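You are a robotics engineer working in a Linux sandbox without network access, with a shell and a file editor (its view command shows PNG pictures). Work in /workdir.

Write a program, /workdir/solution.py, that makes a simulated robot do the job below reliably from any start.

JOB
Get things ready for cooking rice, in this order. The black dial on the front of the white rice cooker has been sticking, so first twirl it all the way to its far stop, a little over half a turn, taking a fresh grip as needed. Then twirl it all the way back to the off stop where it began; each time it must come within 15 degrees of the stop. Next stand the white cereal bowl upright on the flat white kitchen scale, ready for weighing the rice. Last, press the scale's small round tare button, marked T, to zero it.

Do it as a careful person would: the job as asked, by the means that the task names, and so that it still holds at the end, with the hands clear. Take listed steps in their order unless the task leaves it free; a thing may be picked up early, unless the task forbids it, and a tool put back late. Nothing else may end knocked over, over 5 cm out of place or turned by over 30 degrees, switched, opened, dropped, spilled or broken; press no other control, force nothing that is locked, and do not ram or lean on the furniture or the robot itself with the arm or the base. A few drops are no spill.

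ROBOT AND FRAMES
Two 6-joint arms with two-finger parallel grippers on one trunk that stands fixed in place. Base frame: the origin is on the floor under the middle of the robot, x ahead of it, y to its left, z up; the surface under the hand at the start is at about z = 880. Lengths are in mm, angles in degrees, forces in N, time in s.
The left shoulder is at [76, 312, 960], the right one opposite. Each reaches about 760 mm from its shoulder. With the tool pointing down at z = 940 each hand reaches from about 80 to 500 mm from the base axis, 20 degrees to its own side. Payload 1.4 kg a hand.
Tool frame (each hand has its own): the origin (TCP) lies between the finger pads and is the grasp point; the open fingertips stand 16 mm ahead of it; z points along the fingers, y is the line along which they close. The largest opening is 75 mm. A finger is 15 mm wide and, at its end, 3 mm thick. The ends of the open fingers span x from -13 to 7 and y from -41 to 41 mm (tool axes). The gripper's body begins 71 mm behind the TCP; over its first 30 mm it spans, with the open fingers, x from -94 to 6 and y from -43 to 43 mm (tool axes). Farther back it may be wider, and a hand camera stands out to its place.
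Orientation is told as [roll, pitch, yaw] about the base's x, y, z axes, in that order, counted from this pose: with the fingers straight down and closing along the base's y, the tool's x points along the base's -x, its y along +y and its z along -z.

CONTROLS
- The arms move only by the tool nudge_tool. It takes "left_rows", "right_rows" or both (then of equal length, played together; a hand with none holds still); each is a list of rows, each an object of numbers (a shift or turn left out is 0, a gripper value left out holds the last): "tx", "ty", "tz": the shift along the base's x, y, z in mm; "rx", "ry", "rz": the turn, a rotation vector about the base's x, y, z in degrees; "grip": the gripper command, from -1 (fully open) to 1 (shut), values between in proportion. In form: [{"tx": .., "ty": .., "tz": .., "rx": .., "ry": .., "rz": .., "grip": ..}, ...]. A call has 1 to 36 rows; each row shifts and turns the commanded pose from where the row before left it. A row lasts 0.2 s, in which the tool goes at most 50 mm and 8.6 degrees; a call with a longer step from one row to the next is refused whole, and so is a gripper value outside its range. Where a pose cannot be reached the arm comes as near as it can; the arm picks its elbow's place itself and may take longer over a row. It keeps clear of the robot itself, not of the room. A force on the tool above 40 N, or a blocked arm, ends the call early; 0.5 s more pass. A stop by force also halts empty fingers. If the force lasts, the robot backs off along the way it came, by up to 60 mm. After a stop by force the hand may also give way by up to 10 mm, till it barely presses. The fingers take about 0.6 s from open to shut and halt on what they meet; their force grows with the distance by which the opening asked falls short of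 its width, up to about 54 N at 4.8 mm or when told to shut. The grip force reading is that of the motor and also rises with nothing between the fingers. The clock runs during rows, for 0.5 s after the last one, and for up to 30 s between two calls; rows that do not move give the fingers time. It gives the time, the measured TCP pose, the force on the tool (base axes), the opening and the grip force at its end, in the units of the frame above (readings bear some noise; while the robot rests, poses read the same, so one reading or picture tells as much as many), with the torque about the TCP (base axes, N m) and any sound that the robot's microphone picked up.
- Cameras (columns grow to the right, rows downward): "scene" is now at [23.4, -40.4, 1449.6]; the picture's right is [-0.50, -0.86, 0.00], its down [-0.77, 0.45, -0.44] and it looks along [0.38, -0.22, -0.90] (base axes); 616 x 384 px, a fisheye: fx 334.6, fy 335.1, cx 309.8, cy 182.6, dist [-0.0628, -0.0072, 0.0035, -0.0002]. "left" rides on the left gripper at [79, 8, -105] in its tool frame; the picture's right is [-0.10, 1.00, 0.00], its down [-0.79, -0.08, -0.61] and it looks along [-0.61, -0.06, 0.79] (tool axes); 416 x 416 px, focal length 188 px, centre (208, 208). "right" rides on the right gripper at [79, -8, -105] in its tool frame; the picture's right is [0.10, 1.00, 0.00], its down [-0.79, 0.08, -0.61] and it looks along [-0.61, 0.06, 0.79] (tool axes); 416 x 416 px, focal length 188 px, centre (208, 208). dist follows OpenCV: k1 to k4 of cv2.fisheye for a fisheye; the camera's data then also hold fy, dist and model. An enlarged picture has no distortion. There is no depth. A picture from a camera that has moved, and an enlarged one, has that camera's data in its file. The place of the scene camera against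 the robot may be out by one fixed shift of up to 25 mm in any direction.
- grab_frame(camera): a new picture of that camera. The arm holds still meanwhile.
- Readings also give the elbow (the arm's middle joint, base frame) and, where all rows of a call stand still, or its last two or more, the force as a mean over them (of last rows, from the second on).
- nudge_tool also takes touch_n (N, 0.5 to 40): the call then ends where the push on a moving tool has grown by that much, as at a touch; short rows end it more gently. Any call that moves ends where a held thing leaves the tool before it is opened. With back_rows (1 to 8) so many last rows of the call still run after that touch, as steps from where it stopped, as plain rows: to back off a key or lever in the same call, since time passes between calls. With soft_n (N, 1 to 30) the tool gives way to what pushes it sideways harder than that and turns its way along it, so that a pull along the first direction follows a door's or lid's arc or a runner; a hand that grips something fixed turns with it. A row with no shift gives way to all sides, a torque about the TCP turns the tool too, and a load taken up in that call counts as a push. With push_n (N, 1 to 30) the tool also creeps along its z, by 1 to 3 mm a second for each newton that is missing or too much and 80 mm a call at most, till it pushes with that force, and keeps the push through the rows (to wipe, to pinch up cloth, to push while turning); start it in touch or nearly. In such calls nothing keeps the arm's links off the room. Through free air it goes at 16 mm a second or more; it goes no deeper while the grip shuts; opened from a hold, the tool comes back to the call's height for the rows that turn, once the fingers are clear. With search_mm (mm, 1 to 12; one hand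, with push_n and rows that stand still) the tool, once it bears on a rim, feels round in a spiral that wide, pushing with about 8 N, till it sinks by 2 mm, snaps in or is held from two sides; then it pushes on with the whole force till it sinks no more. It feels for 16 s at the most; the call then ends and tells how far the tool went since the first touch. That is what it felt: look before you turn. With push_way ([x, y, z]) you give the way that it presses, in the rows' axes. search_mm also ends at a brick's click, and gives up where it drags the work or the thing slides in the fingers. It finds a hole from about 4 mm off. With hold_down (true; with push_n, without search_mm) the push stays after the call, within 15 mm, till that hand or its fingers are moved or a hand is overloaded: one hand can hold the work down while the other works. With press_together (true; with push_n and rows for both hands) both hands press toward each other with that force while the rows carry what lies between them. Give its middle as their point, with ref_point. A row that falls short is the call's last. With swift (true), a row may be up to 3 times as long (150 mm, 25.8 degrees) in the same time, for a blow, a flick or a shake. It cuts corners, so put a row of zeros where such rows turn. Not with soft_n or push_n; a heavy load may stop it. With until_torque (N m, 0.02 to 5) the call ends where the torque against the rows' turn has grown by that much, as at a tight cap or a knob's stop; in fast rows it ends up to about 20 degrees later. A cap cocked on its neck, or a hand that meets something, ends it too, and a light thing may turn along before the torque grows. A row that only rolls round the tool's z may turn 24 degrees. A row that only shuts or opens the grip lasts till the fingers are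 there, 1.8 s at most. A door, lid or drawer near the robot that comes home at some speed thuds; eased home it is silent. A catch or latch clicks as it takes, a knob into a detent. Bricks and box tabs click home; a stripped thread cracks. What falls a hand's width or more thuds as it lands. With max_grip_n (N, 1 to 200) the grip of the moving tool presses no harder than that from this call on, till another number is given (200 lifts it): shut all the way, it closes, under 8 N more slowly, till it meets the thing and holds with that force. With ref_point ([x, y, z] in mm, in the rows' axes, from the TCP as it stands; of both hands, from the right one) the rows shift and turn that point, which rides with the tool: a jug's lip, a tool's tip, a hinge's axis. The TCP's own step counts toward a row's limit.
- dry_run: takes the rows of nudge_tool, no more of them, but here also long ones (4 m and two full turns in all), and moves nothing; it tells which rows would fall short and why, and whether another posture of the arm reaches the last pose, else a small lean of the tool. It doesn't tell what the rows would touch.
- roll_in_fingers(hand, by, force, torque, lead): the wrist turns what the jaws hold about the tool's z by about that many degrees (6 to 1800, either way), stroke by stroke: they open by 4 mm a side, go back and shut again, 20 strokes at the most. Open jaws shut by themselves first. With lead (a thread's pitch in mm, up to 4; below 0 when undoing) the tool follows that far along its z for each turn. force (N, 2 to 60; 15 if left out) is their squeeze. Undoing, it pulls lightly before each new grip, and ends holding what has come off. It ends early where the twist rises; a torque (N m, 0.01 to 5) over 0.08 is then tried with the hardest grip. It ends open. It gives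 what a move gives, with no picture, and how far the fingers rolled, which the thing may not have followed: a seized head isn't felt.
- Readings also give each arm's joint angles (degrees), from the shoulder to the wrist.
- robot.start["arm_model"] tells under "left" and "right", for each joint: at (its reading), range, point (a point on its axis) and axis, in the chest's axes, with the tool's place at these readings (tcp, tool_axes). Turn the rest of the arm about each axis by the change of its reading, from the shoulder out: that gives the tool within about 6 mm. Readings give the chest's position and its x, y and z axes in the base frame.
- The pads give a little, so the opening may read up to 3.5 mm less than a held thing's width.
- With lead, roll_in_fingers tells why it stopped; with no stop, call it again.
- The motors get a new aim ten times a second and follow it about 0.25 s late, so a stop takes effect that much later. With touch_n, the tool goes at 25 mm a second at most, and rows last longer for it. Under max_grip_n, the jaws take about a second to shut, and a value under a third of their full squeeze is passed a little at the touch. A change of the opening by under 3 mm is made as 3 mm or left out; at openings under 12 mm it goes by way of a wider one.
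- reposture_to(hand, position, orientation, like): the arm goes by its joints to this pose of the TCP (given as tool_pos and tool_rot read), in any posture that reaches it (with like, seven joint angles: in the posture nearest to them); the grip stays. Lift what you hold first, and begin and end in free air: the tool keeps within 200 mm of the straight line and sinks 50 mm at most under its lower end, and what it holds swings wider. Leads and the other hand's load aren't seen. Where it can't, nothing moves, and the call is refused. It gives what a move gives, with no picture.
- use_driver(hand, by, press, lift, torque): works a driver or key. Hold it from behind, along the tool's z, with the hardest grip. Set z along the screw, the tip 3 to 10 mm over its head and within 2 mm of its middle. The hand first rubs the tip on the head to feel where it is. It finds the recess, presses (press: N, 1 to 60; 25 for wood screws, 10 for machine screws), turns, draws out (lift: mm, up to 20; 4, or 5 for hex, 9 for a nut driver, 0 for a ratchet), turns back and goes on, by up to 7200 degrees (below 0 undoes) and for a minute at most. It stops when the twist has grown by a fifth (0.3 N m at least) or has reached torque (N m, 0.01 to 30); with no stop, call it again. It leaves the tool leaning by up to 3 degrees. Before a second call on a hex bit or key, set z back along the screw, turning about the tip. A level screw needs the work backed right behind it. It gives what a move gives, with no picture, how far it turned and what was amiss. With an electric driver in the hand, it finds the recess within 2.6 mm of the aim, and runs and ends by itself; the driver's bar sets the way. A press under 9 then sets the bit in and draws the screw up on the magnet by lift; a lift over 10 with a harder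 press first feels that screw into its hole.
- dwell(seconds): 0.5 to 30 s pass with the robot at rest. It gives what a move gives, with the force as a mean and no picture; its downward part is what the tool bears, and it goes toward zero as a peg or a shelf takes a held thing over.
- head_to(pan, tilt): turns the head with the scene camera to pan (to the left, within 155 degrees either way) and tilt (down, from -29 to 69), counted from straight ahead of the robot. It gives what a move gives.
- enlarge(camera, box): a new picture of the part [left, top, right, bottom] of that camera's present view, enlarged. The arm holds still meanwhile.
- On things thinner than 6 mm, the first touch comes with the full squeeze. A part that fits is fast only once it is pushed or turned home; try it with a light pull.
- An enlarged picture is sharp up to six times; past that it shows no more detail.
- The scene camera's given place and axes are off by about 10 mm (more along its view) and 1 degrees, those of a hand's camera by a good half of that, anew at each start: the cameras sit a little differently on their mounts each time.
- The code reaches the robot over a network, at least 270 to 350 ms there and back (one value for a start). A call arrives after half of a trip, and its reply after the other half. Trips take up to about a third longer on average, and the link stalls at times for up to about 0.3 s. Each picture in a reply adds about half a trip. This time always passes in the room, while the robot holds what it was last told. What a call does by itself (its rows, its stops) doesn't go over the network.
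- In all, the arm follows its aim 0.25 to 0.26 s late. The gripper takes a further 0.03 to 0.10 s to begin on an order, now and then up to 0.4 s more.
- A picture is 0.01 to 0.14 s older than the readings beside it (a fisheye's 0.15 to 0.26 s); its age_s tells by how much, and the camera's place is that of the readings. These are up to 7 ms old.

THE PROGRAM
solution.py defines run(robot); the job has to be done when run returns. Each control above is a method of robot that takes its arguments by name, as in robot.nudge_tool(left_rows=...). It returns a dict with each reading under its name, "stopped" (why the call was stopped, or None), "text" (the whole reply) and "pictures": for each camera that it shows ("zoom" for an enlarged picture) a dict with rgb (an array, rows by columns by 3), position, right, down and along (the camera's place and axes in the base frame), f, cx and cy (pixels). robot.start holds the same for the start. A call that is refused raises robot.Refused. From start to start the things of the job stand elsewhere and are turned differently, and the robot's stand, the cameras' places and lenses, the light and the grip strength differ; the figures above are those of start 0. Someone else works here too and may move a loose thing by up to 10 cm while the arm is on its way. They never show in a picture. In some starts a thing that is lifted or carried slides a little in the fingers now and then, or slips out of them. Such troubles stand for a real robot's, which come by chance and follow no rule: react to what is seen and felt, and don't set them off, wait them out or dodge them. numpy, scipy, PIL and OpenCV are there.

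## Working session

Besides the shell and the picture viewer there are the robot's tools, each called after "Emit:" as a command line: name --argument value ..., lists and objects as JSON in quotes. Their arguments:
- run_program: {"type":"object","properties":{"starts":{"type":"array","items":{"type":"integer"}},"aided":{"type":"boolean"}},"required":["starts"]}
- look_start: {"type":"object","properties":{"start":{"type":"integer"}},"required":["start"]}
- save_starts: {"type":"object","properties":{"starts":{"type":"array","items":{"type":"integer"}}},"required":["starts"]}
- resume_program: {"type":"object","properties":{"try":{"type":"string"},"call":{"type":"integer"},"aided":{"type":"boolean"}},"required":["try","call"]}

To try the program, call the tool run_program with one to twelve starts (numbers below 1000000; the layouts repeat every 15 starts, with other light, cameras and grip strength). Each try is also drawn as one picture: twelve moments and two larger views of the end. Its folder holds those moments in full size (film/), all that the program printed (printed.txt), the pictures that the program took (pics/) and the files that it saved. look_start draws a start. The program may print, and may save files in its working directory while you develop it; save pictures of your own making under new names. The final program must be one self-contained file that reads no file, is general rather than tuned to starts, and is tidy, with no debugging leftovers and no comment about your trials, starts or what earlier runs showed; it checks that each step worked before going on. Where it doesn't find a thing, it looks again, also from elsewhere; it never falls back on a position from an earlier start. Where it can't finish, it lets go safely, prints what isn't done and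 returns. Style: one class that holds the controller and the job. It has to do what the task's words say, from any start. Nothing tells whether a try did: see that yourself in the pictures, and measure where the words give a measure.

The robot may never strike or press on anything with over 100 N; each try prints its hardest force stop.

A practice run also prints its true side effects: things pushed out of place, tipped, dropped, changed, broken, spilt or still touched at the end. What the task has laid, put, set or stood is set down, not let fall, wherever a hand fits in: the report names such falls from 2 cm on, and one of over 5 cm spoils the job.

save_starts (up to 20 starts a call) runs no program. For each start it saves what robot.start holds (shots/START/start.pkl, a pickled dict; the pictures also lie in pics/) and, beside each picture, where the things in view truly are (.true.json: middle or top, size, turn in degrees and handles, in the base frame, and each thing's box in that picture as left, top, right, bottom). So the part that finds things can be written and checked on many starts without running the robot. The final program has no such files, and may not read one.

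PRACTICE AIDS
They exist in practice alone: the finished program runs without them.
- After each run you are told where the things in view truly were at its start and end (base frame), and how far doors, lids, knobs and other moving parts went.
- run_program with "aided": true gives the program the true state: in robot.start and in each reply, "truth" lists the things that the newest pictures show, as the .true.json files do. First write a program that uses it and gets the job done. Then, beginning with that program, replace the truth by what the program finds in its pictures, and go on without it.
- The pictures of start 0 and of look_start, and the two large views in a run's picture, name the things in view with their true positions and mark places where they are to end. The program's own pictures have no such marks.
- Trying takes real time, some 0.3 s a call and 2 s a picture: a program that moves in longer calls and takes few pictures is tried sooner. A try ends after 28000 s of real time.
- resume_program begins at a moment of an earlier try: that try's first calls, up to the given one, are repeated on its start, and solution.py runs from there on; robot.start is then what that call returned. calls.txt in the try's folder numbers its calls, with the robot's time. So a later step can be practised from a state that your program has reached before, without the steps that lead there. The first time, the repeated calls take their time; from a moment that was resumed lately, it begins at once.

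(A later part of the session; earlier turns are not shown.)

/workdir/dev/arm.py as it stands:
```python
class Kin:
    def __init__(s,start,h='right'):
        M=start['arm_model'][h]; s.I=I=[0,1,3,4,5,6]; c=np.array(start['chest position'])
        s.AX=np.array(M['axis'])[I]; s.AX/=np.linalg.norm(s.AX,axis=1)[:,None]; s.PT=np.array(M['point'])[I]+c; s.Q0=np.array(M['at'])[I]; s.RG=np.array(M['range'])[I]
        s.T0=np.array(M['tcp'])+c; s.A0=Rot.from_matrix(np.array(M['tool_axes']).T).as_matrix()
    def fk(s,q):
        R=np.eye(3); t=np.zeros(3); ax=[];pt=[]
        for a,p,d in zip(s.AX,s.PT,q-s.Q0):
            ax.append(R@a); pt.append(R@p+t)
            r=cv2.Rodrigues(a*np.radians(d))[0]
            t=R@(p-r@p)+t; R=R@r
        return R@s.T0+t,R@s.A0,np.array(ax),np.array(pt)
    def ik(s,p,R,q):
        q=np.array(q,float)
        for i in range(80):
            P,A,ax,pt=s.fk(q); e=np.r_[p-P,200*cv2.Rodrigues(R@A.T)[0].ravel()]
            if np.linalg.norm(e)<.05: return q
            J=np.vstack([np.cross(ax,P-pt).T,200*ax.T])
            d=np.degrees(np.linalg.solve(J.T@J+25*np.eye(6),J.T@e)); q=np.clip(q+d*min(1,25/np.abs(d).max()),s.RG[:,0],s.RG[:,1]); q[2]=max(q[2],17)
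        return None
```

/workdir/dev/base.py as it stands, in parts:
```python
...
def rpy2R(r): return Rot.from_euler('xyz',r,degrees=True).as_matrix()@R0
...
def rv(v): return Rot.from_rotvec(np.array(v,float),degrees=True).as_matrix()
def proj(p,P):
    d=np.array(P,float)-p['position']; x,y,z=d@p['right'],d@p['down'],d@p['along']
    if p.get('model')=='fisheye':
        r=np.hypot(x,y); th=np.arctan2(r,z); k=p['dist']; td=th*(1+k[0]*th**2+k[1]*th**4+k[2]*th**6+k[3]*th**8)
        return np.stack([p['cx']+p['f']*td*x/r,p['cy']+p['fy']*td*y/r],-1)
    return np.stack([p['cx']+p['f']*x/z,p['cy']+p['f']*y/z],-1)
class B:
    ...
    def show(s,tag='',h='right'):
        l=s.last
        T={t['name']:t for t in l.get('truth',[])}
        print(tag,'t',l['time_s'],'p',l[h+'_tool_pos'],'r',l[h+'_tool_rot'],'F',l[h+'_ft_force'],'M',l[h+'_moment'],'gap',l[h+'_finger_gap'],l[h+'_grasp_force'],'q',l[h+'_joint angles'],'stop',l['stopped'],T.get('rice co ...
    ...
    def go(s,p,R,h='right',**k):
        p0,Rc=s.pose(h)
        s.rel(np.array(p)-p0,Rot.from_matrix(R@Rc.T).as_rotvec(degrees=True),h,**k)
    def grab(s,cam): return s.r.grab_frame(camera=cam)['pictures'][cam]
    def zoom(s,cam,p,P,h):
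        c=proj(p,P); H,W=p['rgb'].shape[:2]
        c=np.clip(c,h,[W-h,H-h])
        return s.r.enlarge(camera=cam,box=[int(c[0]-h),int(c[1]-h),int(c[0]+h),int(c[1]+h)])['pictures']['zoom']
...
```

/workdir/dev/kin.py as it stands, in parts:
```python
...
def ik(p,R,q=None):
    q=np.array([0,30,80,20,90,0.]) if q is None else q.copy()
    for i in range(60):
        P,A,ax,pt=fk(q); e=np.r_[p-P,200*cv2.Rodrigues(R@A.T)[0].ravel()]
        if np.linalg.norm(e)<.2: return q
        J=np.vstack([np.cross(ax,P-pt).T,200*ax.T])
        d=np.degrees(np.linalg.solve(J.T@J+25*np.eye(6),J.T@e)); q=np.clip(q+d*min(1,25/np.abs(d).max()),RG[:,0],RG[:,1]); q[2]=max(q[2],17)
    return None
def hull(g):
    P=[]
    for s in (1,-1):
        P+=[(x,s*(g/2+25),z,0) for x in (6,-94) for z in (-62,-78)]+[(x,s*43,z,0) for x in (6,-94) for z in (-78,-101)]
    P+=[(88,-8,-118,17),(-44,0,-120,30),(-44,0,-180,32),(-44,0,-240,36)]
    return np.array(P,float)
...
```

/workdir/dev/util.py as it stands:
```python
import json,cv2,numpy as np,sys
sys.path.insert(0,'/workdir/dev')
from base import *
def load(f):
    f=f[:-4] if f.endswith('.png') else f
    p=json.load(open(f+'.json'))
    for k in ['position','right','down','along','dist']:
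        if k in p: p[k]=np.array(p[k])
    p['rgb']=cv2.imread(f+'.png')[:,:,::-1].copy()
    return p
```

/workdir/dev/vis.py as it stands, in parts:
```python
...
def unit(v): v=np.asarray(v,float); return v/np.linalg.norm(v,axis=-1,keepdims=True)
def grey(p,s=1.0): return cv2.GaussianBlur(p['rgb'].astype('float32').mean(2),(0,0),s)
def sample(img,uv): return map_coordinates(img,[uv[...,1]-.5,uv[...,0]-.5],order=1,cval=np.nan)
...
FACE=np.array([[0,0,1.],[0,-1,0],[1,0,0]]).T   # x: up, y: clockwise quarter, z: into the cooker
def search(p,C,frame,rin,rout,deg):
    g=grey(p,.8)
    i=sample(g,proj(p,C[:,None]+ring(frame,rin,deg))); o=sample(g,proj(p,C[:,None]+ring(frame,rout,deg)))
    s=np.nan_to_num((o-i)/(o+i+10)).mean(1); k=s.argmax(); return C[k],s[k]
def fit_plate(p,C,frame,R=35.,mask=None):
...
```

```bash
cd /workdir; cat > dev/t2.py <<'EOF'
import sys,glob; sys.path.insert(0,'/workdir/dev')
from util import *
ims=[]
for f in sorted(glob.glob('runs/009*/tips.pkl'))[:4]:
    for l in pickle.load(open(f,'rb')):
        p=l['pic']; P,R=l['pose']; g=l['gap']
        print(f,g,(R.T@(p['position']-P)).round(1),(R.T@p['along']).round(3),round(p['f']))
        im=(255*(p['rgb'][:,:,::-1]/255.)**.55).astype('uint8').copy()
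        for s in (1,-1):
            O=np.array([(6,s*(g/2+8),-14),(6,s*(g/2+3),16),(6,s*g/2,16),(-6,s*g/2,16),(-32,s*g/2,-14)])
            cv2.polylines(im,[proj(p,O@R.T+P).round().astype('int32')],False,(0,0,255),1)
        ims.append(im[:300])
cv2.imwrite('/tmp/a.png',np.vstack([np.hstack(ims[i::3]) for i in range(3)]))
EOF
python3 dev/t2.py
```

```text
runs/009_start0/tips.pkl 75.1 [  79.8   -8.2 -104.8] [-0.609  0.059  0.791] 557
runs/009_start0/tips.pkl 42.9 [  79.8   -8.2 -105.1] [-0.609  0.06   0.791] 557
runs/009_start0/tips.pkl 0.0 [  79.8   -8.1 -105.1] [-0.609  0.059  0.791] 557
runs/009_start1/tips.pkl 75.0 [  79.2   -8.5 -104.3] [-0.609  0.06   0.791] 557
runs/009_start1/tips.pkl 43.0 [  79.1   -8.1 -104. ] [-0.61   0.059  0.79 ] 557
runs/009_start1/tips.pkl 0.0 [  79.1   -8.2 -104.5] [-0.609  0.06   0.791] 557
runs/009_start2/tips.pkl 75.0 [  79.1   -8.6 -104.8] [-0.609  0.06   0.791] 557
runs/009_start2/tips.pkl 43.1 [  79.    -8.5 -105.2] [-0.609  0.06   0.791] 557
runs/009_start2/tips.pkl 0.0 [  78.9   -8.3 -105.1] [-0.608  0.06   0.791] 557
runs/009_start3/tips.pkl 75.0 [  79.8   -8.1 -105.2] [-0.609  0.059  0.791] 557
runs/009_start3/tips.pkl 43.0 [  79.8   -8.1 -104.9] [-0.608  0.059  0.792] 557
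runs/009_start3/tips.pkl 0.0 [  80.1   -8.  -105. ] [-0.609  0.059  0.791] 557
```

View /tmp/a.png

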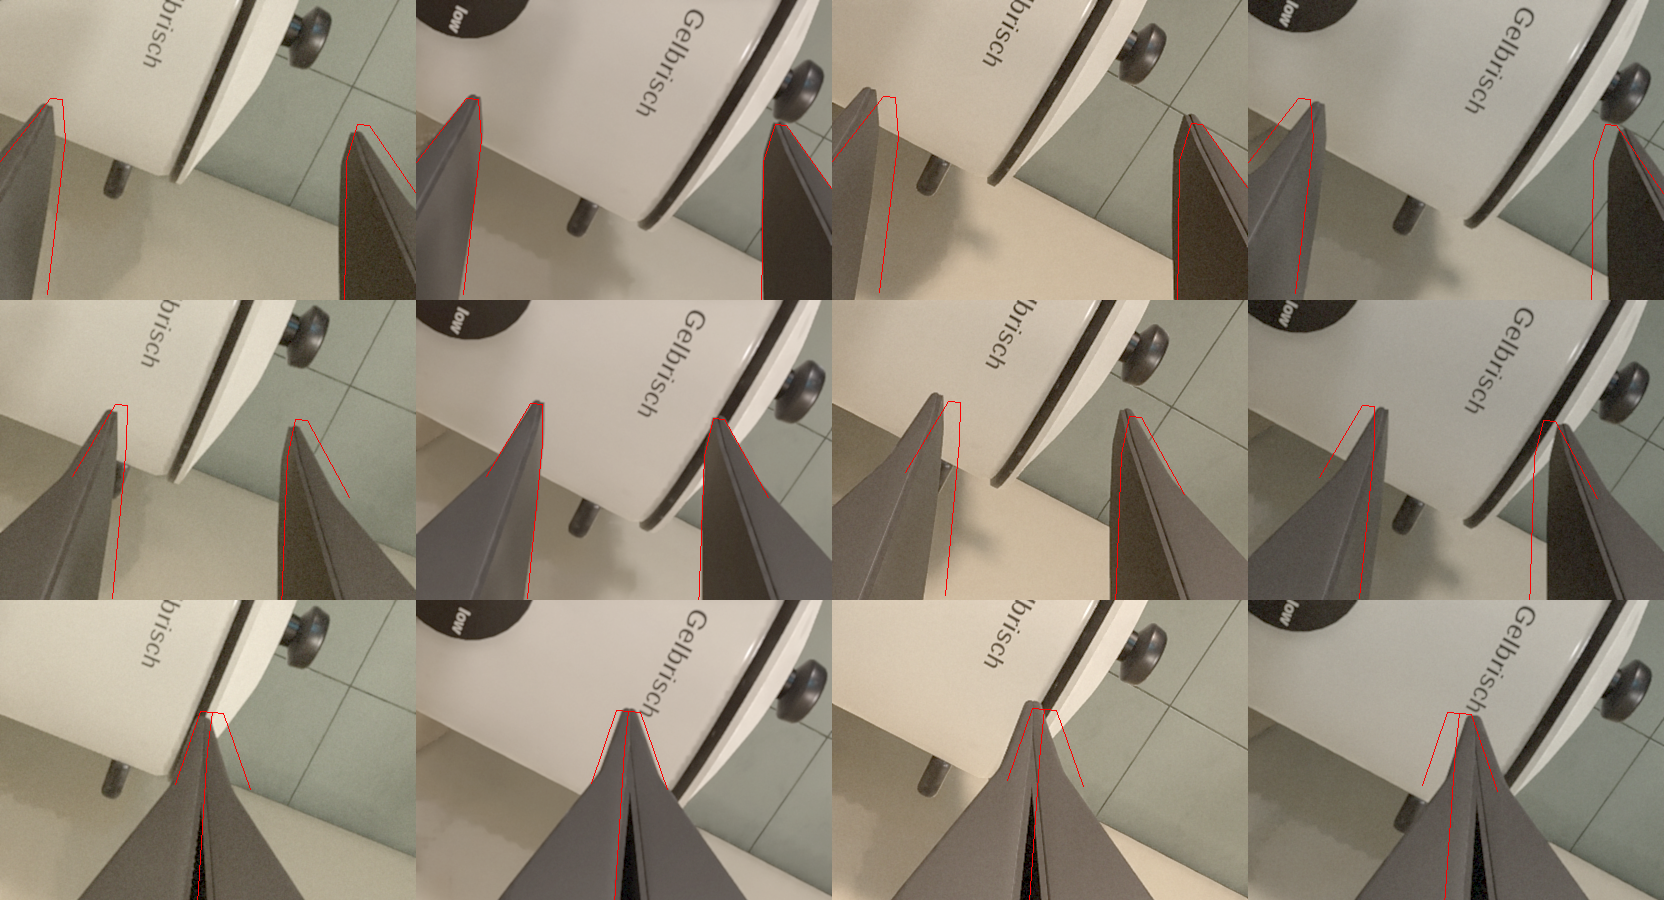

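```bash
cd /workdir; cat > dev/t2.py <<'EOF'
import sys,glob,time; sys.path.insert(0,'/workdir/dev')
from util import *
exec(open('dev/vis.py').read())
def outline(g):
    segs=[]
    for s in (1,-1):
        O=np.array([(6,s*(g/2+7.5),-12),(6,s*(g/2+2),15),(6,s*(g/2+1.6),16),(6,s*(g/2+.2),16),(5,s*g/2,16),(-6,s*g/2,16),(-30,s*g/2,-11)])
        for a,b,n in ((0,1,14),(2,3,4),(4,5,6),(5,6,14)):
            t=np.linspace(0,1,n)[:,None]; segs.append((O[a]+t*(O[b]-O[a]),np.tile(unit(O[b]-O[a]),(n,1))))
    return np.vstack([s[0] for s in segs]),np.vstack([s[1] for s in segs])
def fit_tips(p,P,R,g):
    X,T=outline(g); X=X@R.T+P; T=T@R.T
    t=unit(proj(p,X+T)-proj(p,X)); N=np.c_[-t[:,1],t[:,0]]
    img=np.log(grey(p,1.0)+10); A=np.stack([p['right'],p['down'],p['along']]); best=np.zeros(3)
    for span,step,w in (((9,9,12),(.6,.6,2),2.5),((1,1,3),(.1,.1,.25),1.5)):
        G=best+np.stack(np.meshgrid(*[np.arange(-a,a+1e-6,b) for a,b in zip(span,step)]),-1).reshape(-1,3)@A
        uv=proj(p,X+G[:,None]); s=np.tanh(np.abs(np.nan_to_num(sample(img,uv+w*N)-sample(img,uv-w*N)))/.4).mean(1); best=G[s.argmax()]
    return best,s.max(),proj(p,X+best)
ims=[]
for f in sorted(glob.glob('runs/009*/tips.pkl')):
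    for l in pickle.load(open(f,'rb'))[:2]:
        p=l['pic']; P,R=l['pose']; g=l['gap']; t=time.time()
        d,s,uv=fit_tips(p,P,R,g)
        print(f,g,(R.T@d).round(1),(np.stack([p['right'],p['down'],p['along']])@d).round(1),round(s,2),round(time.time()-t,2))
        im=(255*(p['rgb'][:,:,::-1]/255.)**.55).astype('uint8').copy()
        for u in uv: im[int(u[1]),min(415,int(u[0]))]=(0,0,255)
        ims.append(im[60:260])
cv2.imwrite('/tmp/a.png',np.vstack([np.hstack(ims[i:i+4]) for i in (0,4,8)]))
EOF
python3 dev/t2.py
```

```text
runs/009_start0/tips.pkl 75.1 [-0.1 -2.1 -3.1] [-2.1  1.8 -2.5] 0.76 0.24
runs/009_start0/tips.pkl 42.9 [ 0.7 -2.2 -4.3] [-2.1  1.9 -4. ] 0.83 0.17
runs/009_start1/tips.pkl 75.0 [ 0.6 -0.1  1.1] [ 0.  -1.1  0.5] 0.75 0.17
runs/009_start1/tips.pkl 43.0 [ 0.9  0.1 -0.3] [ 0.2 -0.5 -0.8] 0.8 0.19
runs/009_start2/tips.pkl 75.0 [ 5.1 -3.6 -4.4] [-3.1 -1.6 -6.8] 0.67 0.19
runs/009_start2/tips.pkl 43.1 [ 5.2 -3.5 -5.5] [-3.  -1.  -7.7] 0.8 0.19
runs/009_start3/tips.pkl 75.0 [ 0.8  3.4 -2.1] [ 3.5  0.9 -2. ] 0.65 0.18
runs/009_start3/tips.pkl 43.0 [ 1.5  3.5 -3.2] [ 3.6  1.1 -3.2] 0.79 0.19
runs/009_start8/tips.pkl 75.0 [-7.8  0.7 -2.6] [-0.   7.8  2.8] 0.77 0.18
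runs/009_start8/tips.pkl 43.0 [-7.3  0.8 -3.5] [0.1 7.9 1.8] 0.83 0.19
runs/009_start9/tips.pkl 75.0 [ 7.   0.4 -7.6] [  1.1  -0.8 -10.2] 0.54 0.18
runs/009_start9/tips.pkl 43.0 [ 7.5 -0.  -8.1] [  0.7  -1.  -11. ] 0.65 0.2
```

View /tmp/a.png

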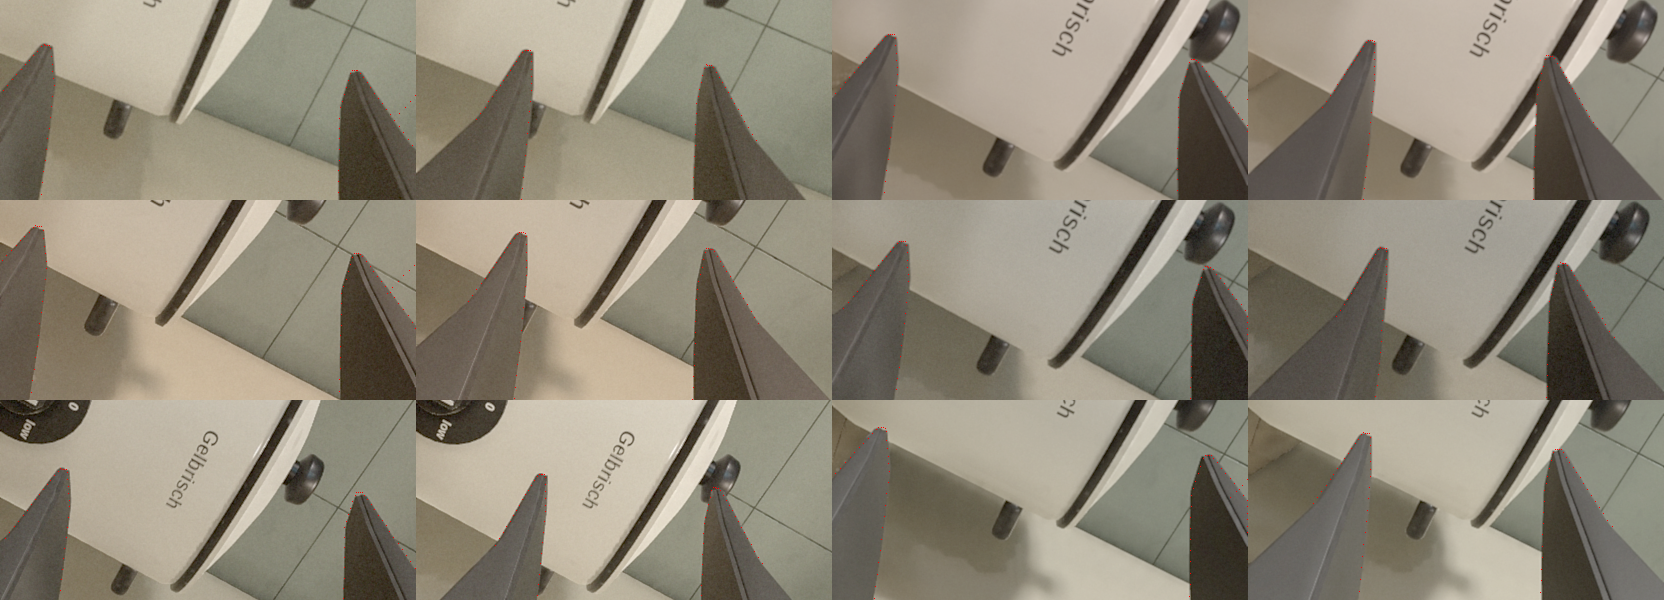

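```bash
cd /workdir; cat > dev/p1.py <<'EOF'
def run(robot):
    b=B(robot); K=Kin(robot.start)
    robot.head_to(pan=-5,tilt=48)
    p=b.grab('scene'); b.zoom('scene',p,[530,90,898],66); b.zoom('scene',p,[548,-93,930],55)
    b.go([440,-260,1000],rpy2R([0,-40,35]),step=20,ang=4)
    b.go([440,-215,920],rpy2R([0,-38,35]),step=15,ang=4); b.show()
    p=b.grab('right'); b.zoom('right',p,[548,-93,914],70)
    b.go([400,-260,920],rpy2R([0,-38,5]),step=15,ang=4); b.show()
    p=b.grab('right'); b.zoom('right',p,[548,-93,914],90)
EOF
cat dev/base.py dev/arm.py dev/p1.py > solution.py
```

```text
(no output)
```

Emit:
run_program --starts '[3]' --aided true

```text
start 3: the program ran to its end; ended at 12 s after 11 calls; force stops 0; side effects: none; picture: runs/010_start3/film.png
truly, at the start (base frame, mm): rice cooker heat dial middle [743.0, -250.0, 932.0], turned to 210.0 degrees (shut 210.0, open 0.0); cereal bowl middle [548.0, -93.0, 914.0], turned -98.0 degrees; kitchen scale pan top [548.0, 90.0, 898.0], turned -90.0 degrees; kitchen scale tare button middle [444.0, 35.0, 899.0], slid to -0.0 (shut 0.0, open 2.0); potato middle [430.0, 530.0, 906.0], turned -90.0 degrees; kitchen scale middle [530.0, 90.0, 889.0], turned -90.0 degrees; rice cooker lid middle [873.0, -250.0, 1095.0], turned -90.0 degrees; rice cooker middle [873.0, -250.0, 975.0], turned -90.0 degrees; peeled garlic clove middle [430.0, 649.0, 885.0], turned -90.0 degrees
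truly, at the end (base frame, mm): rice cooker heat dial middle [743.0, -250.0, 932.0], turned to 210.0 degrees (shut 210.0, open 0.0); cereal bowl middle [548.0, -93.0, 914.0], turned -98.0 degrees; kitchen scale pan top [548.0, 90.0, 898.0], turned -90.0 degrees; kitchen scale tare button middle [444.0, 35.0, 899.0], slid to -0.0 (shut 0.0, open 2.0); potato middle [430.0, 530.0, 906.0], turned -90.0 degrees; kitchen scale middle [530.0, 90.0, 889.0], turned -90.0 degrees; peeled garlic clove middle [430.0, 649.0, 885.0], turned -90.0 degrees
truly, parts that move: rice cooker heat dial turns from 210 (shut) to 0 (open) degrees: 210 at the start, 210 to 210 on the way, 210 at the end; kitchen scale tare button slides from 0 (shut) to 2 (open) mm: -0 at the start, -0 to -0 on the way, -0 at the end
 t 7.6 p [440.5, -214.7, 927.8] r [-0.8, -39.2, 36.1] F [0.4, 0.0, 3.2] M [-0.02, 0.12, 0.04] gap 75.0 0.0 q [8.0, 4.7, 0.0, 117.3, 21.9, 73.4, -22.4] stop None 210.0 {}
 t 10.8 p [398.2, -258.3, 913.5] r [0.4, -37.4, 5.4] F [3.3, -0.1, 0.7] M [0.0, 0.02, 0.05] gap 75.0 0.2 q [7.1, -5.5, 0.0, 130.5, 17.6, 90.6, 1.4] stop None 210.0 {}
```

```bash
cd /workdir; ls runs/010*/pics/*.png; cat > dev/t3.py <<'EOF'
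import sys,glob,time; sys.path.insert(0,'/workdir/dev')
from util import *
exec(open('dev/vis.py').read())
Z=sorted(glob.glob('runs/010*/pics/*zoom.png'))
ims=[]
p=load(Z[0]); u,v=np.meshgrid(np.arange(-150,150,.5),np.arange(-150,150,.5))
uv=proj(p,np.stack([530-v,90-u,898+0*u],-1)).astype('float32')-.5
ims.append(cv2.remap(p['rgb'][:,:,::-1],uv[...,0],uv[...,1],cv2.INTER_CUBIC))
p=load('runs/007_start0/pics/014_zoom.png')
G=np.stack(np.meshgrid(np.arange(-15,16,5),np.arange(-40,41,2),np.arange(-40,41,2)),-1).reshape(-1,3)+[755.,-250,932]
c,s=search(p,G,FACE,31,39,np.arange(-140,141,10.)); c,F,n,r,x=fit_plate(p,c,FACE); print(c,x,r)
for h in (0,12,24):
    u,v=np.meshgrid(np.arange(-37.5,37.5,.125),np.arange(-37.5,37.5,.125))
    uv=proj(p,c+np.stack([-v,u,-h+0*u],-1)@F.T).astype('float32')-.5
    im=(255*(cv2.remap(p['rgb'][:,:,::-1],uv[...,0],uv[...,1],cv2.INTER_CUBIC)/255.)**.5).astype('uint8')
    for r in (16.5,27,35): cv2.circle(im,(300,300),int(r*8),(0,0,255),1)
    cv2.line(im,(300,0),(300,600),(0,0,255)); cv2.line(im,(0,300),(600,300),(0,0,255)); ims.append(im)
for z in Z[2:]: ims.append(cv2.resize((255*(cv2.imread(z)/255.)**.7).astype('uint8'),(600,600)))
cv2.imwrite('/tmp/a.png',np.vstack([np.hstack([ims[0],ims[4],ims[5]]),np.hstack(ims[1:4])]))
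EOF
python3 dev/t3.py
```

```text
runs/010_start3/pics/000_left.png
runs/010_start3/pics/000_right.png
runs/010_start3/pics/000_scene.png
runs/010_start3/pics/002_scene.png
runs/010_start3/pics/003_zoom.png
runs/010_start3/pics/004_zoom.png
runs/010_start3/pics/008_right.png
runs/010_start3/pics/009_zoom.png
runs/010_start3/pics/011_right.png
runs/010_start3/pics/012_zoom.png
[ 760.04426354 -247.75585385  909.5236604 ] [ 5.04426354  0.24414615  1.5236604  -1.10969215 -2.6253513 ] 0.07767461926964359
```

View /tmp/a.png

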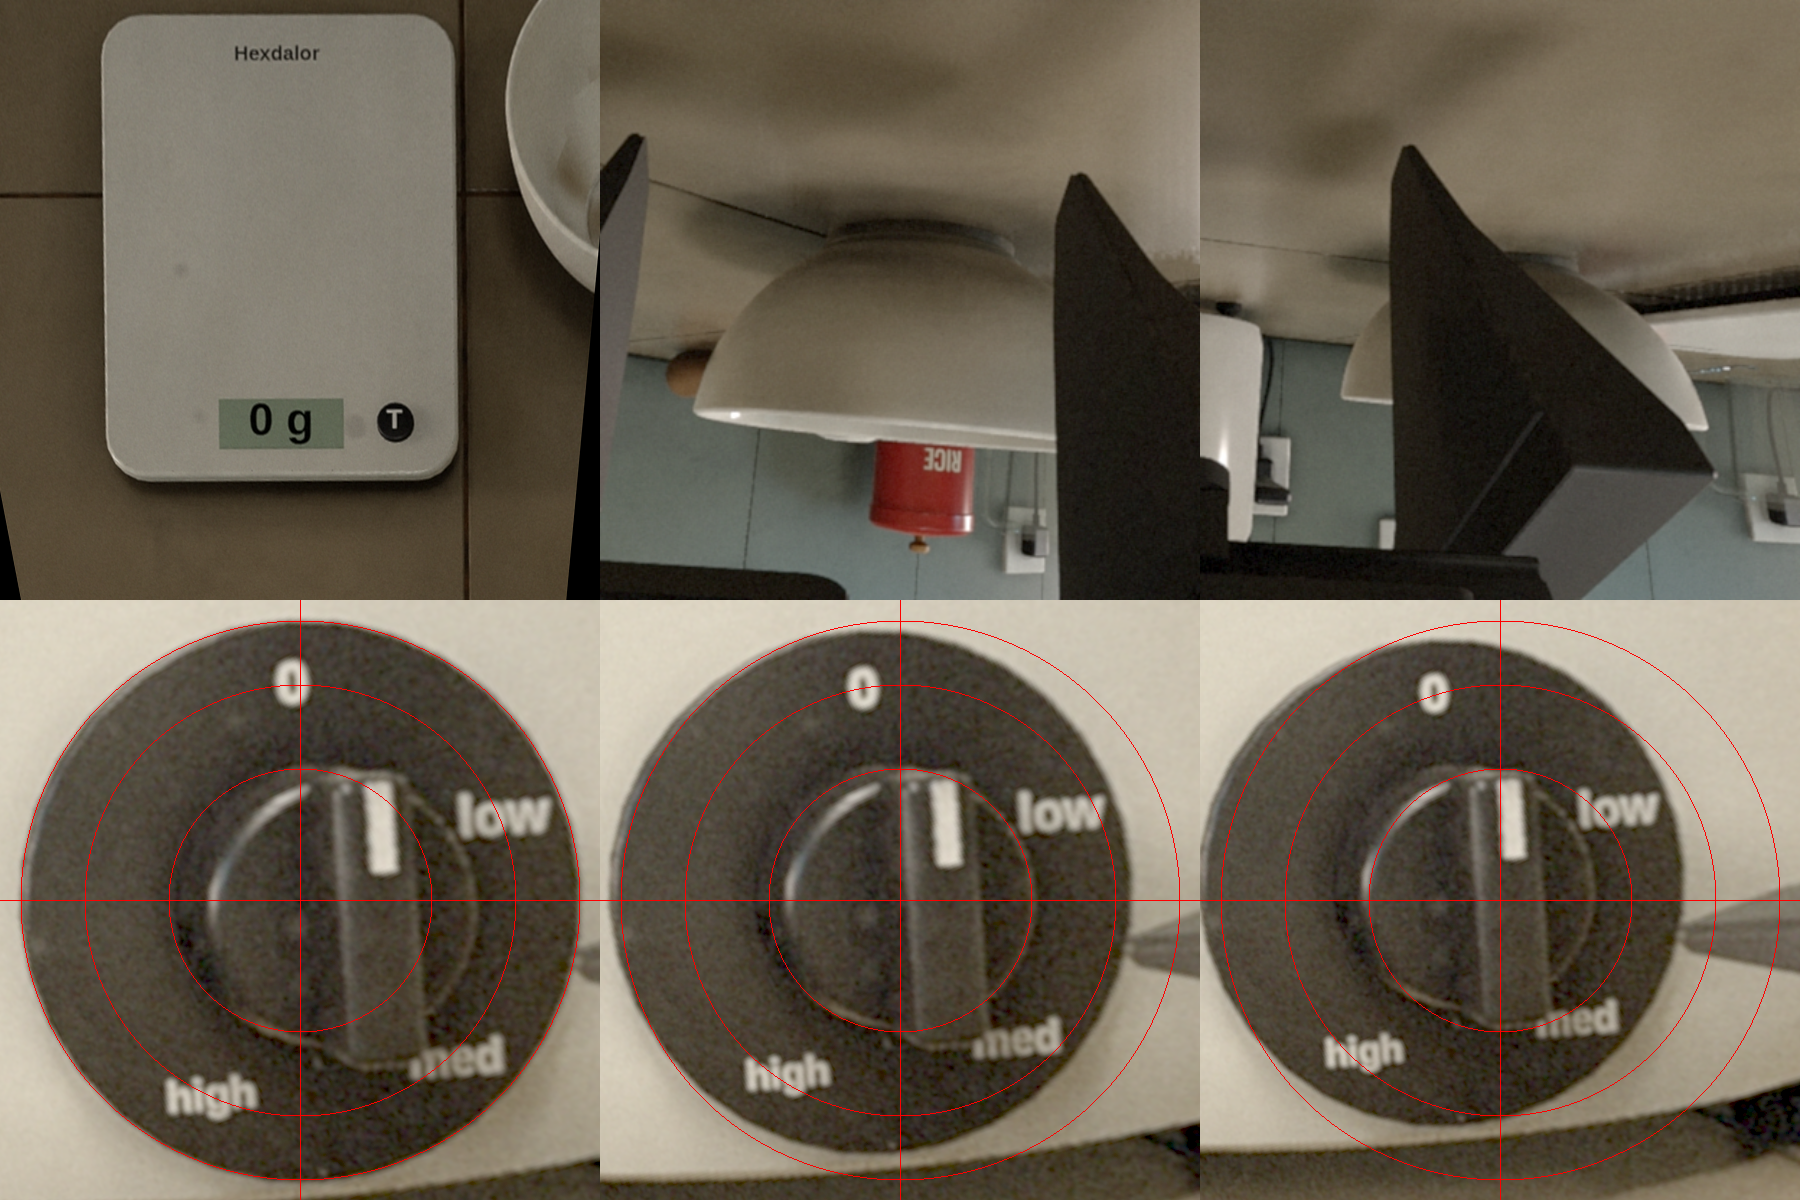

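```bash
cd /workdir; cat > dev/t4.py <<'EOF'
import sys; sys.path.insert(0,'/workdir/dev')
from kin import *
def grip(c,psi,gam,side):
    d=np.array([60,-300,0])-[c[0],c[1],0]; u=rv([0,0,psi])@(d/np.linalg.norm(d)); Z=np.array([0,0,1.])
    s,k=np.sin(np.radians(19)),np.cos(np.radians(19))
    w=-u*s-Z*k; y=side*(u*k-Z*s); R=np.stack([np.cross(y,w),y,w],1)@rv([0,-gam,0])
    return np.array(c)+u*69-Z*10,R
for side in (1,-1):
  for psi in (0,20,40,60,90):
    for gam in (10,20,30,40):
        out=[]
        for c in ([598,90,975],[598,90,1010],[548,90,975],[557,-227,1020],[420,-95,948],[394,-200,948],[650,-200,1000]):
            p,R=grip(c,-side*psi,gam,side); q=ik(p,R,np.array([20,30,80,30,90,0.]))
            out.append('   --   ' if q is None else '%3d %3d %3d %4d'%tuple(q[2:]))
        if '--' not in out[0]: print(side,psi,gam,' | '.join(out), 'low',int(((hull(40)[:,:3]@R.T)[:,2]-hull(40)[:,3]).min()))
print()
for c in ([444,35,901],[494,35,901],[494,-15,901],[494,35,960]):
    for t in (20,25,30,35):
        yaw=np.degrees(np.arctan2(c[1]+300,c[0]-60)); R=rv([0,0,yaw])@rpy2R([0,-t,0]); q=ik(np.array(c)-R@[6,0,16],R); print(c,t,None if q is None else q.round())
EOF
python3 dev/t4.py
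```

```text
1 40 40  39  47  72  -48 |    --    |  63  36  72  -47 |  95  33  72  -47 | 129  16  73  -46 | 140  20  74  -45 |  69  37  72  -47 low 17
-1 40 40  39  47 107   48 |    --    |  63  36 107   47 |  95  33 107   47 | 129  16 106   46 | 140  20 105   45 |  69  37 107   47 low 12

[444, 35, 901] 20 [41. 49. 50. 62. 90. -0.]
[444, 35, 901] 25 [41. 41. 63. 50. 90. -0.]
[444, 35, 901] 30 [41. 36. 74. 40. 90. -0.]
[444, 35, 901] 35 [41. 31. 84. 31. 90. -0.]
[494, 35, 901] 20 None
[494, 35, 901] 25 [38. 55. 39. 61. 90. -0.]
[494, 35, 901] 30 [38. 46. 56. 48. 90. -0.]
[494, 35, 901] 35 [38. 40. 68. 36. 90. -0.]
[494, -15, 901] 20 [33. 52. 43. 65. 90. -0.]
[494, -15, 901] 25 [33. 44. 58. 52. 90. -0.]
[494, -15, 901] 30 [33. 38. 70. 42. 90. -0.]
[494, -15, 901] 35 [33. 33. 80. 32. 90. -0.]
[494, 35, 960] 20 None
[494, 35, 960] 25 None
[494, 35, 960] 30 [38. 51. 35. 65. 90. -0.]
[494, 35, 960] 35 [38. 41. 54. 50. 90. -0.]
```

```bash
cd /workdir; ls; ls dev; cat dev/base.py dev/arm.py dev/util.py dev/vis.py
```

```text
dev
pics
runs
shots
solution.py
start0
arm.py
base.py
kin.py
mont.py
p1.py
t1.py
t2.py
t3.py
t4.py
util.py
vis.py
import numpy as np, cv2, pickle
from scipy.spatial.transform import Rotation as Rot
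R0=np.diag([-1.,1,-1])
def rpy2R(r): return Rot.from_euler('xyz',r,degrees=True).as_matrix()@R0
def R2rpy(R): return Rot.from_matrix(R@R0).as_euler('xyz',degrees=True)
def rv(v): return Rot.from_rotvec(np.array(v,float),degrees=True).as_matrix()
def proj(p,P):
    d=np.array(P,float)-p['position']; x,y,z=d@p['right'],d@p['down'],d@p['along']
    if p.get('model')=='fisheye':
        r=np.hypot(x,y); th=np.arctan2(r,z); k=p['dist']; td=th*(1+k[0]*th**2+k[1]*th**4+k[2]*th**6+k[3]*th**8)
        return np.stack([p['cx']+p['f']*td*x/r,p['cy']+p['fy']*td*y/r],-1)
    return np.stack([p['cx']+p['f']*x/z,p['cy']+p['f']*y/z],-1)
class B:
    def __init__(s,robot):
        s.r=robot; s.last=robot.start; s.log=[]
    def pose(s,h='right'): return np.array(s.last[h+'_tool_pos']),rpy2R(s.last[h+'_tool_rot'])
    def show(s,tag='',h='right'):
        l=s.last
        T={t['name']:t for t in l.get('truth',[])}
        print(tag,'t',l['time_s'],'p',l[h+'_tool_pos'],'r',l[h+'_tool_rot'],'F',l[h+'_ft_force'],'M',l[h+'_moment'],'gap',l[h+'_finger_gap'],l[h+'_grasp_force'],'q',l[h+'_joint angles'],'stop',l['stopped'],T.get('rice cooker heat dial',{}).get('now'),{k:v for k,v in l.items() if 'sound' in k or 'hear' in k})
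    def nudge(s,rows,h='right',**k):
        s.last=s.r.nudge_tool(**{h+'_rows':rows},**k); return s.last
    def rel(s,d,w=(0,0,0),h='right',step=35,ang=7,grip=None,hold=0,**k):
        d=np.array(d,float); w=np.array(w,float)
        n=max(1,int(np.ceil(max(np.linalg.norm(d)/step,np.linalg.norm(w)/ang))))
        row=dict(zip(['tx','ty','tz','rx','ry','rz'],map(float,np.r_[d,w]/n)))
        if grip is not None: row['grip']=grip
        rows=[row]*n+[{}]*hold
        for i in range(0,len(rows),36):
            s.nudge(rows[i:i+36],h,**k)
            if s.last['stopped']: break
    def go(s,p,R,h='right',**k):
        p0,Rc=s.pose(h)
        s.rel(np.array(p)-p0,Rot.from_matrix(R@Rc.T).as_rotvec(degrees=True),h,**k)
    def grab(s,cam): return s.r.grab_frame(camera=cam)['pictures'][cam]
    def zoom(s,cam,p,P,h):
        c=proj(p,P); H,W=p['rgb'].shape[:2]
        c=np.clip(c,h,[W-h,H-h])
        return s.r.enlarge(camera=cam,box=[int(c[0]-h),int(c[1]-h),int(c[0]+h),int(c[1]+h)])['pictures']['zoom']
def plate(p,guess=None):
    g=cv2.GaussianBlur(p['rgb'].astype('float32').mean(2),(0,0),1)
    best=None
    for th in (25,35,45,60,80):
        m=cv2.morphologyEx((g<th).astype('uint8'),cv2.MORPH_OPEN,np.ones((5,5),'uint8'))
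        for c in cv2.findContours(m,cv2.RETR_EXTERNAL,cv2.CHAIN_APPROX_NONE)[0]:
            if len(c)<50: continue
            e=cv2.fitEllipse(c); a=cv2.contourArea(c); q=abs(a/(np.pi*e[1][0]*e[1][1]/4)-1)+abs(cv2.contourArea(cv2.convexHull(c))/a-1)
            if min(e[1])/max(e[1])>.6 and (best is None or q<best[0]): best=(q,e)
    return best
class Kin:
    def __init__(s,start,h='right'):
        M=start['arm_model'][h]; s.I=I=[0,1,3,4,5,6]; c=np.array(start['chest position'])
        s.AX=np.array(M['axis'])[I]; s.AX/=np.linalg.norm(s.AX,axis=1)[:,None]; s.PT=np.array(M['point'])[I]+c; s.Q0=np.array(M['at'])[I]; s.RG=np.array(M['range'])[I]
        s.T0=np.array(M['tcp'])+c; s.A0=Rot.from_matrix(np.array(M['tool_axes']).T).as_matrix()
    def fk(s,q):
        R=np.eye(3); t=np.zeros(3); ax=[];pt=[]
        for a,p,d in zip(s.AX,s.PT,q-s.Q0):
            ax.append(R@a); pt.append(R@p+t)
            r=cv2.Rodrigues(a*np.radians(d))[0]
            t=R@(p-r@p)+t; R=R@r
        return R@s.T0+t,R@s.A0,np.array(ax),np.array(pt)
    def ik(s,p,R,q):
        q=np.array(q,float)
        for i in range(80):
            P,A,ax,pt=s.fk(q); e=np.r_[p-P,200*cv2.Rodrigues(R@A.T)[0].ravel()]
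            if np.linalg.norm(e)<.05: return q
            J=np.vstack([np.cross(ax,P-pt).T,200*ax.T])
            d=np.degrees(np.linalg.solve(J.T@J+25*np.eye(6),J.T@e)); q=np.clip(q+d*min(1,25/np.abs(d).max()),s.RG[:,0],s.RG[:,1]); q[2]=max(q[2],17)
        return None
import json,cv2,numpy as np,sys
sys.path.insert(0,'/workdir/dev')
from base import *
def load(f):
    f=f[:-4] if f.endswith('.png') else f
    p=json.load(open(f+'.json'))
    for k in ['position','right','down','along','dist']:
        if k in p: p[k]=np.array(p[k])
    p['rgb']=cv2.imread(f+'.png')[:,:,::-1].copy()
    return p
from scipy.optimize import least_squares
from scipy.ndimage import map_coordinates
def unit(v): v=np.asarray(v,float); return v/np.linalg.norm(v,axis=-1,keepdims=True)
def grey(p,s=1.0): return cv2.GaussianBlur(p['rgb'].astype('float32').mean(2),(0,0),s)
def sample(img,uv): return map_coordinates(img,[uv[...,1]-.5,uv[...,0]-.5],order=1,cval=np.nan)
def ring(frame,r,deg,h=0):
    a=np.radians(deg); return np.stack([np.cos(a)*r,np.sin(a)*r,h+0*a*r],-1)@frame.T
FACE=np.array([[0,0,1.],[0,-1,0],[1,0,0]]).T   # x: up, y: clockwise quarter, z: into the cooker
def search(p,C,frame,rin,rout,deg):
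    g=grey(p,.8)
    i=sample(g,proj(p,C[:,None]+ring(frame,rin,deg))); o=sample(g,proj(p,C[:,None]+ring(frame,rout,deg)))
    s=np.nan_to_num((o-i)/(o+i+10)).mean(1); k=s.argmax(); return C[k],s[k]
def fit_plate(p,C,frame,R=35.,mask=None):
    g=grey(p,1.0); deg=np.arange(-150,151,3.); x=np.zeros(5)
    def model(x): return C+x[:3],rv(frame[:,:2]@x[3:])@frame
    for w in (6,3,2):
        c,F=model(x); t=np.linspace(-w,w,41)
        uv=proj(p,c+ring(F,R+t[None],deg[:,None])); v=sample(g,uv); v=np.nan_to_num(v)
        d=np.gradient(v,axis=1); k=d[:,2:-2].argmax(1)+2; n=np.arange(len(k))
        ok=(v[:,-1]>1.8*v[:,0]+10)
        E=uv[n,k][ok]; N=unit(uv[:,-1]-uv[:,0])[ok]
        ray=unit((E[:,0]-p['cx'])[:,None]*p['right']+(E[:,1]-p['cy'])[:,None]*p['down']+p['f']*p['along'])
        def res(x):
            c,F=model(x); s=((c-p['position'])@F[:,2])/(ray@F[:,2]); P=p['position']+ray*s[:,None]
            return np.r_[np.linalg.norm(P-c,axis=1)-R,x[3:]*.02]
        o=least_squares(res,x,loss='soft_l1',f_scale=.2); x=o.x
    return (*model(x),ok.sum(),np.median(np.abs(o.fun)),x)
```

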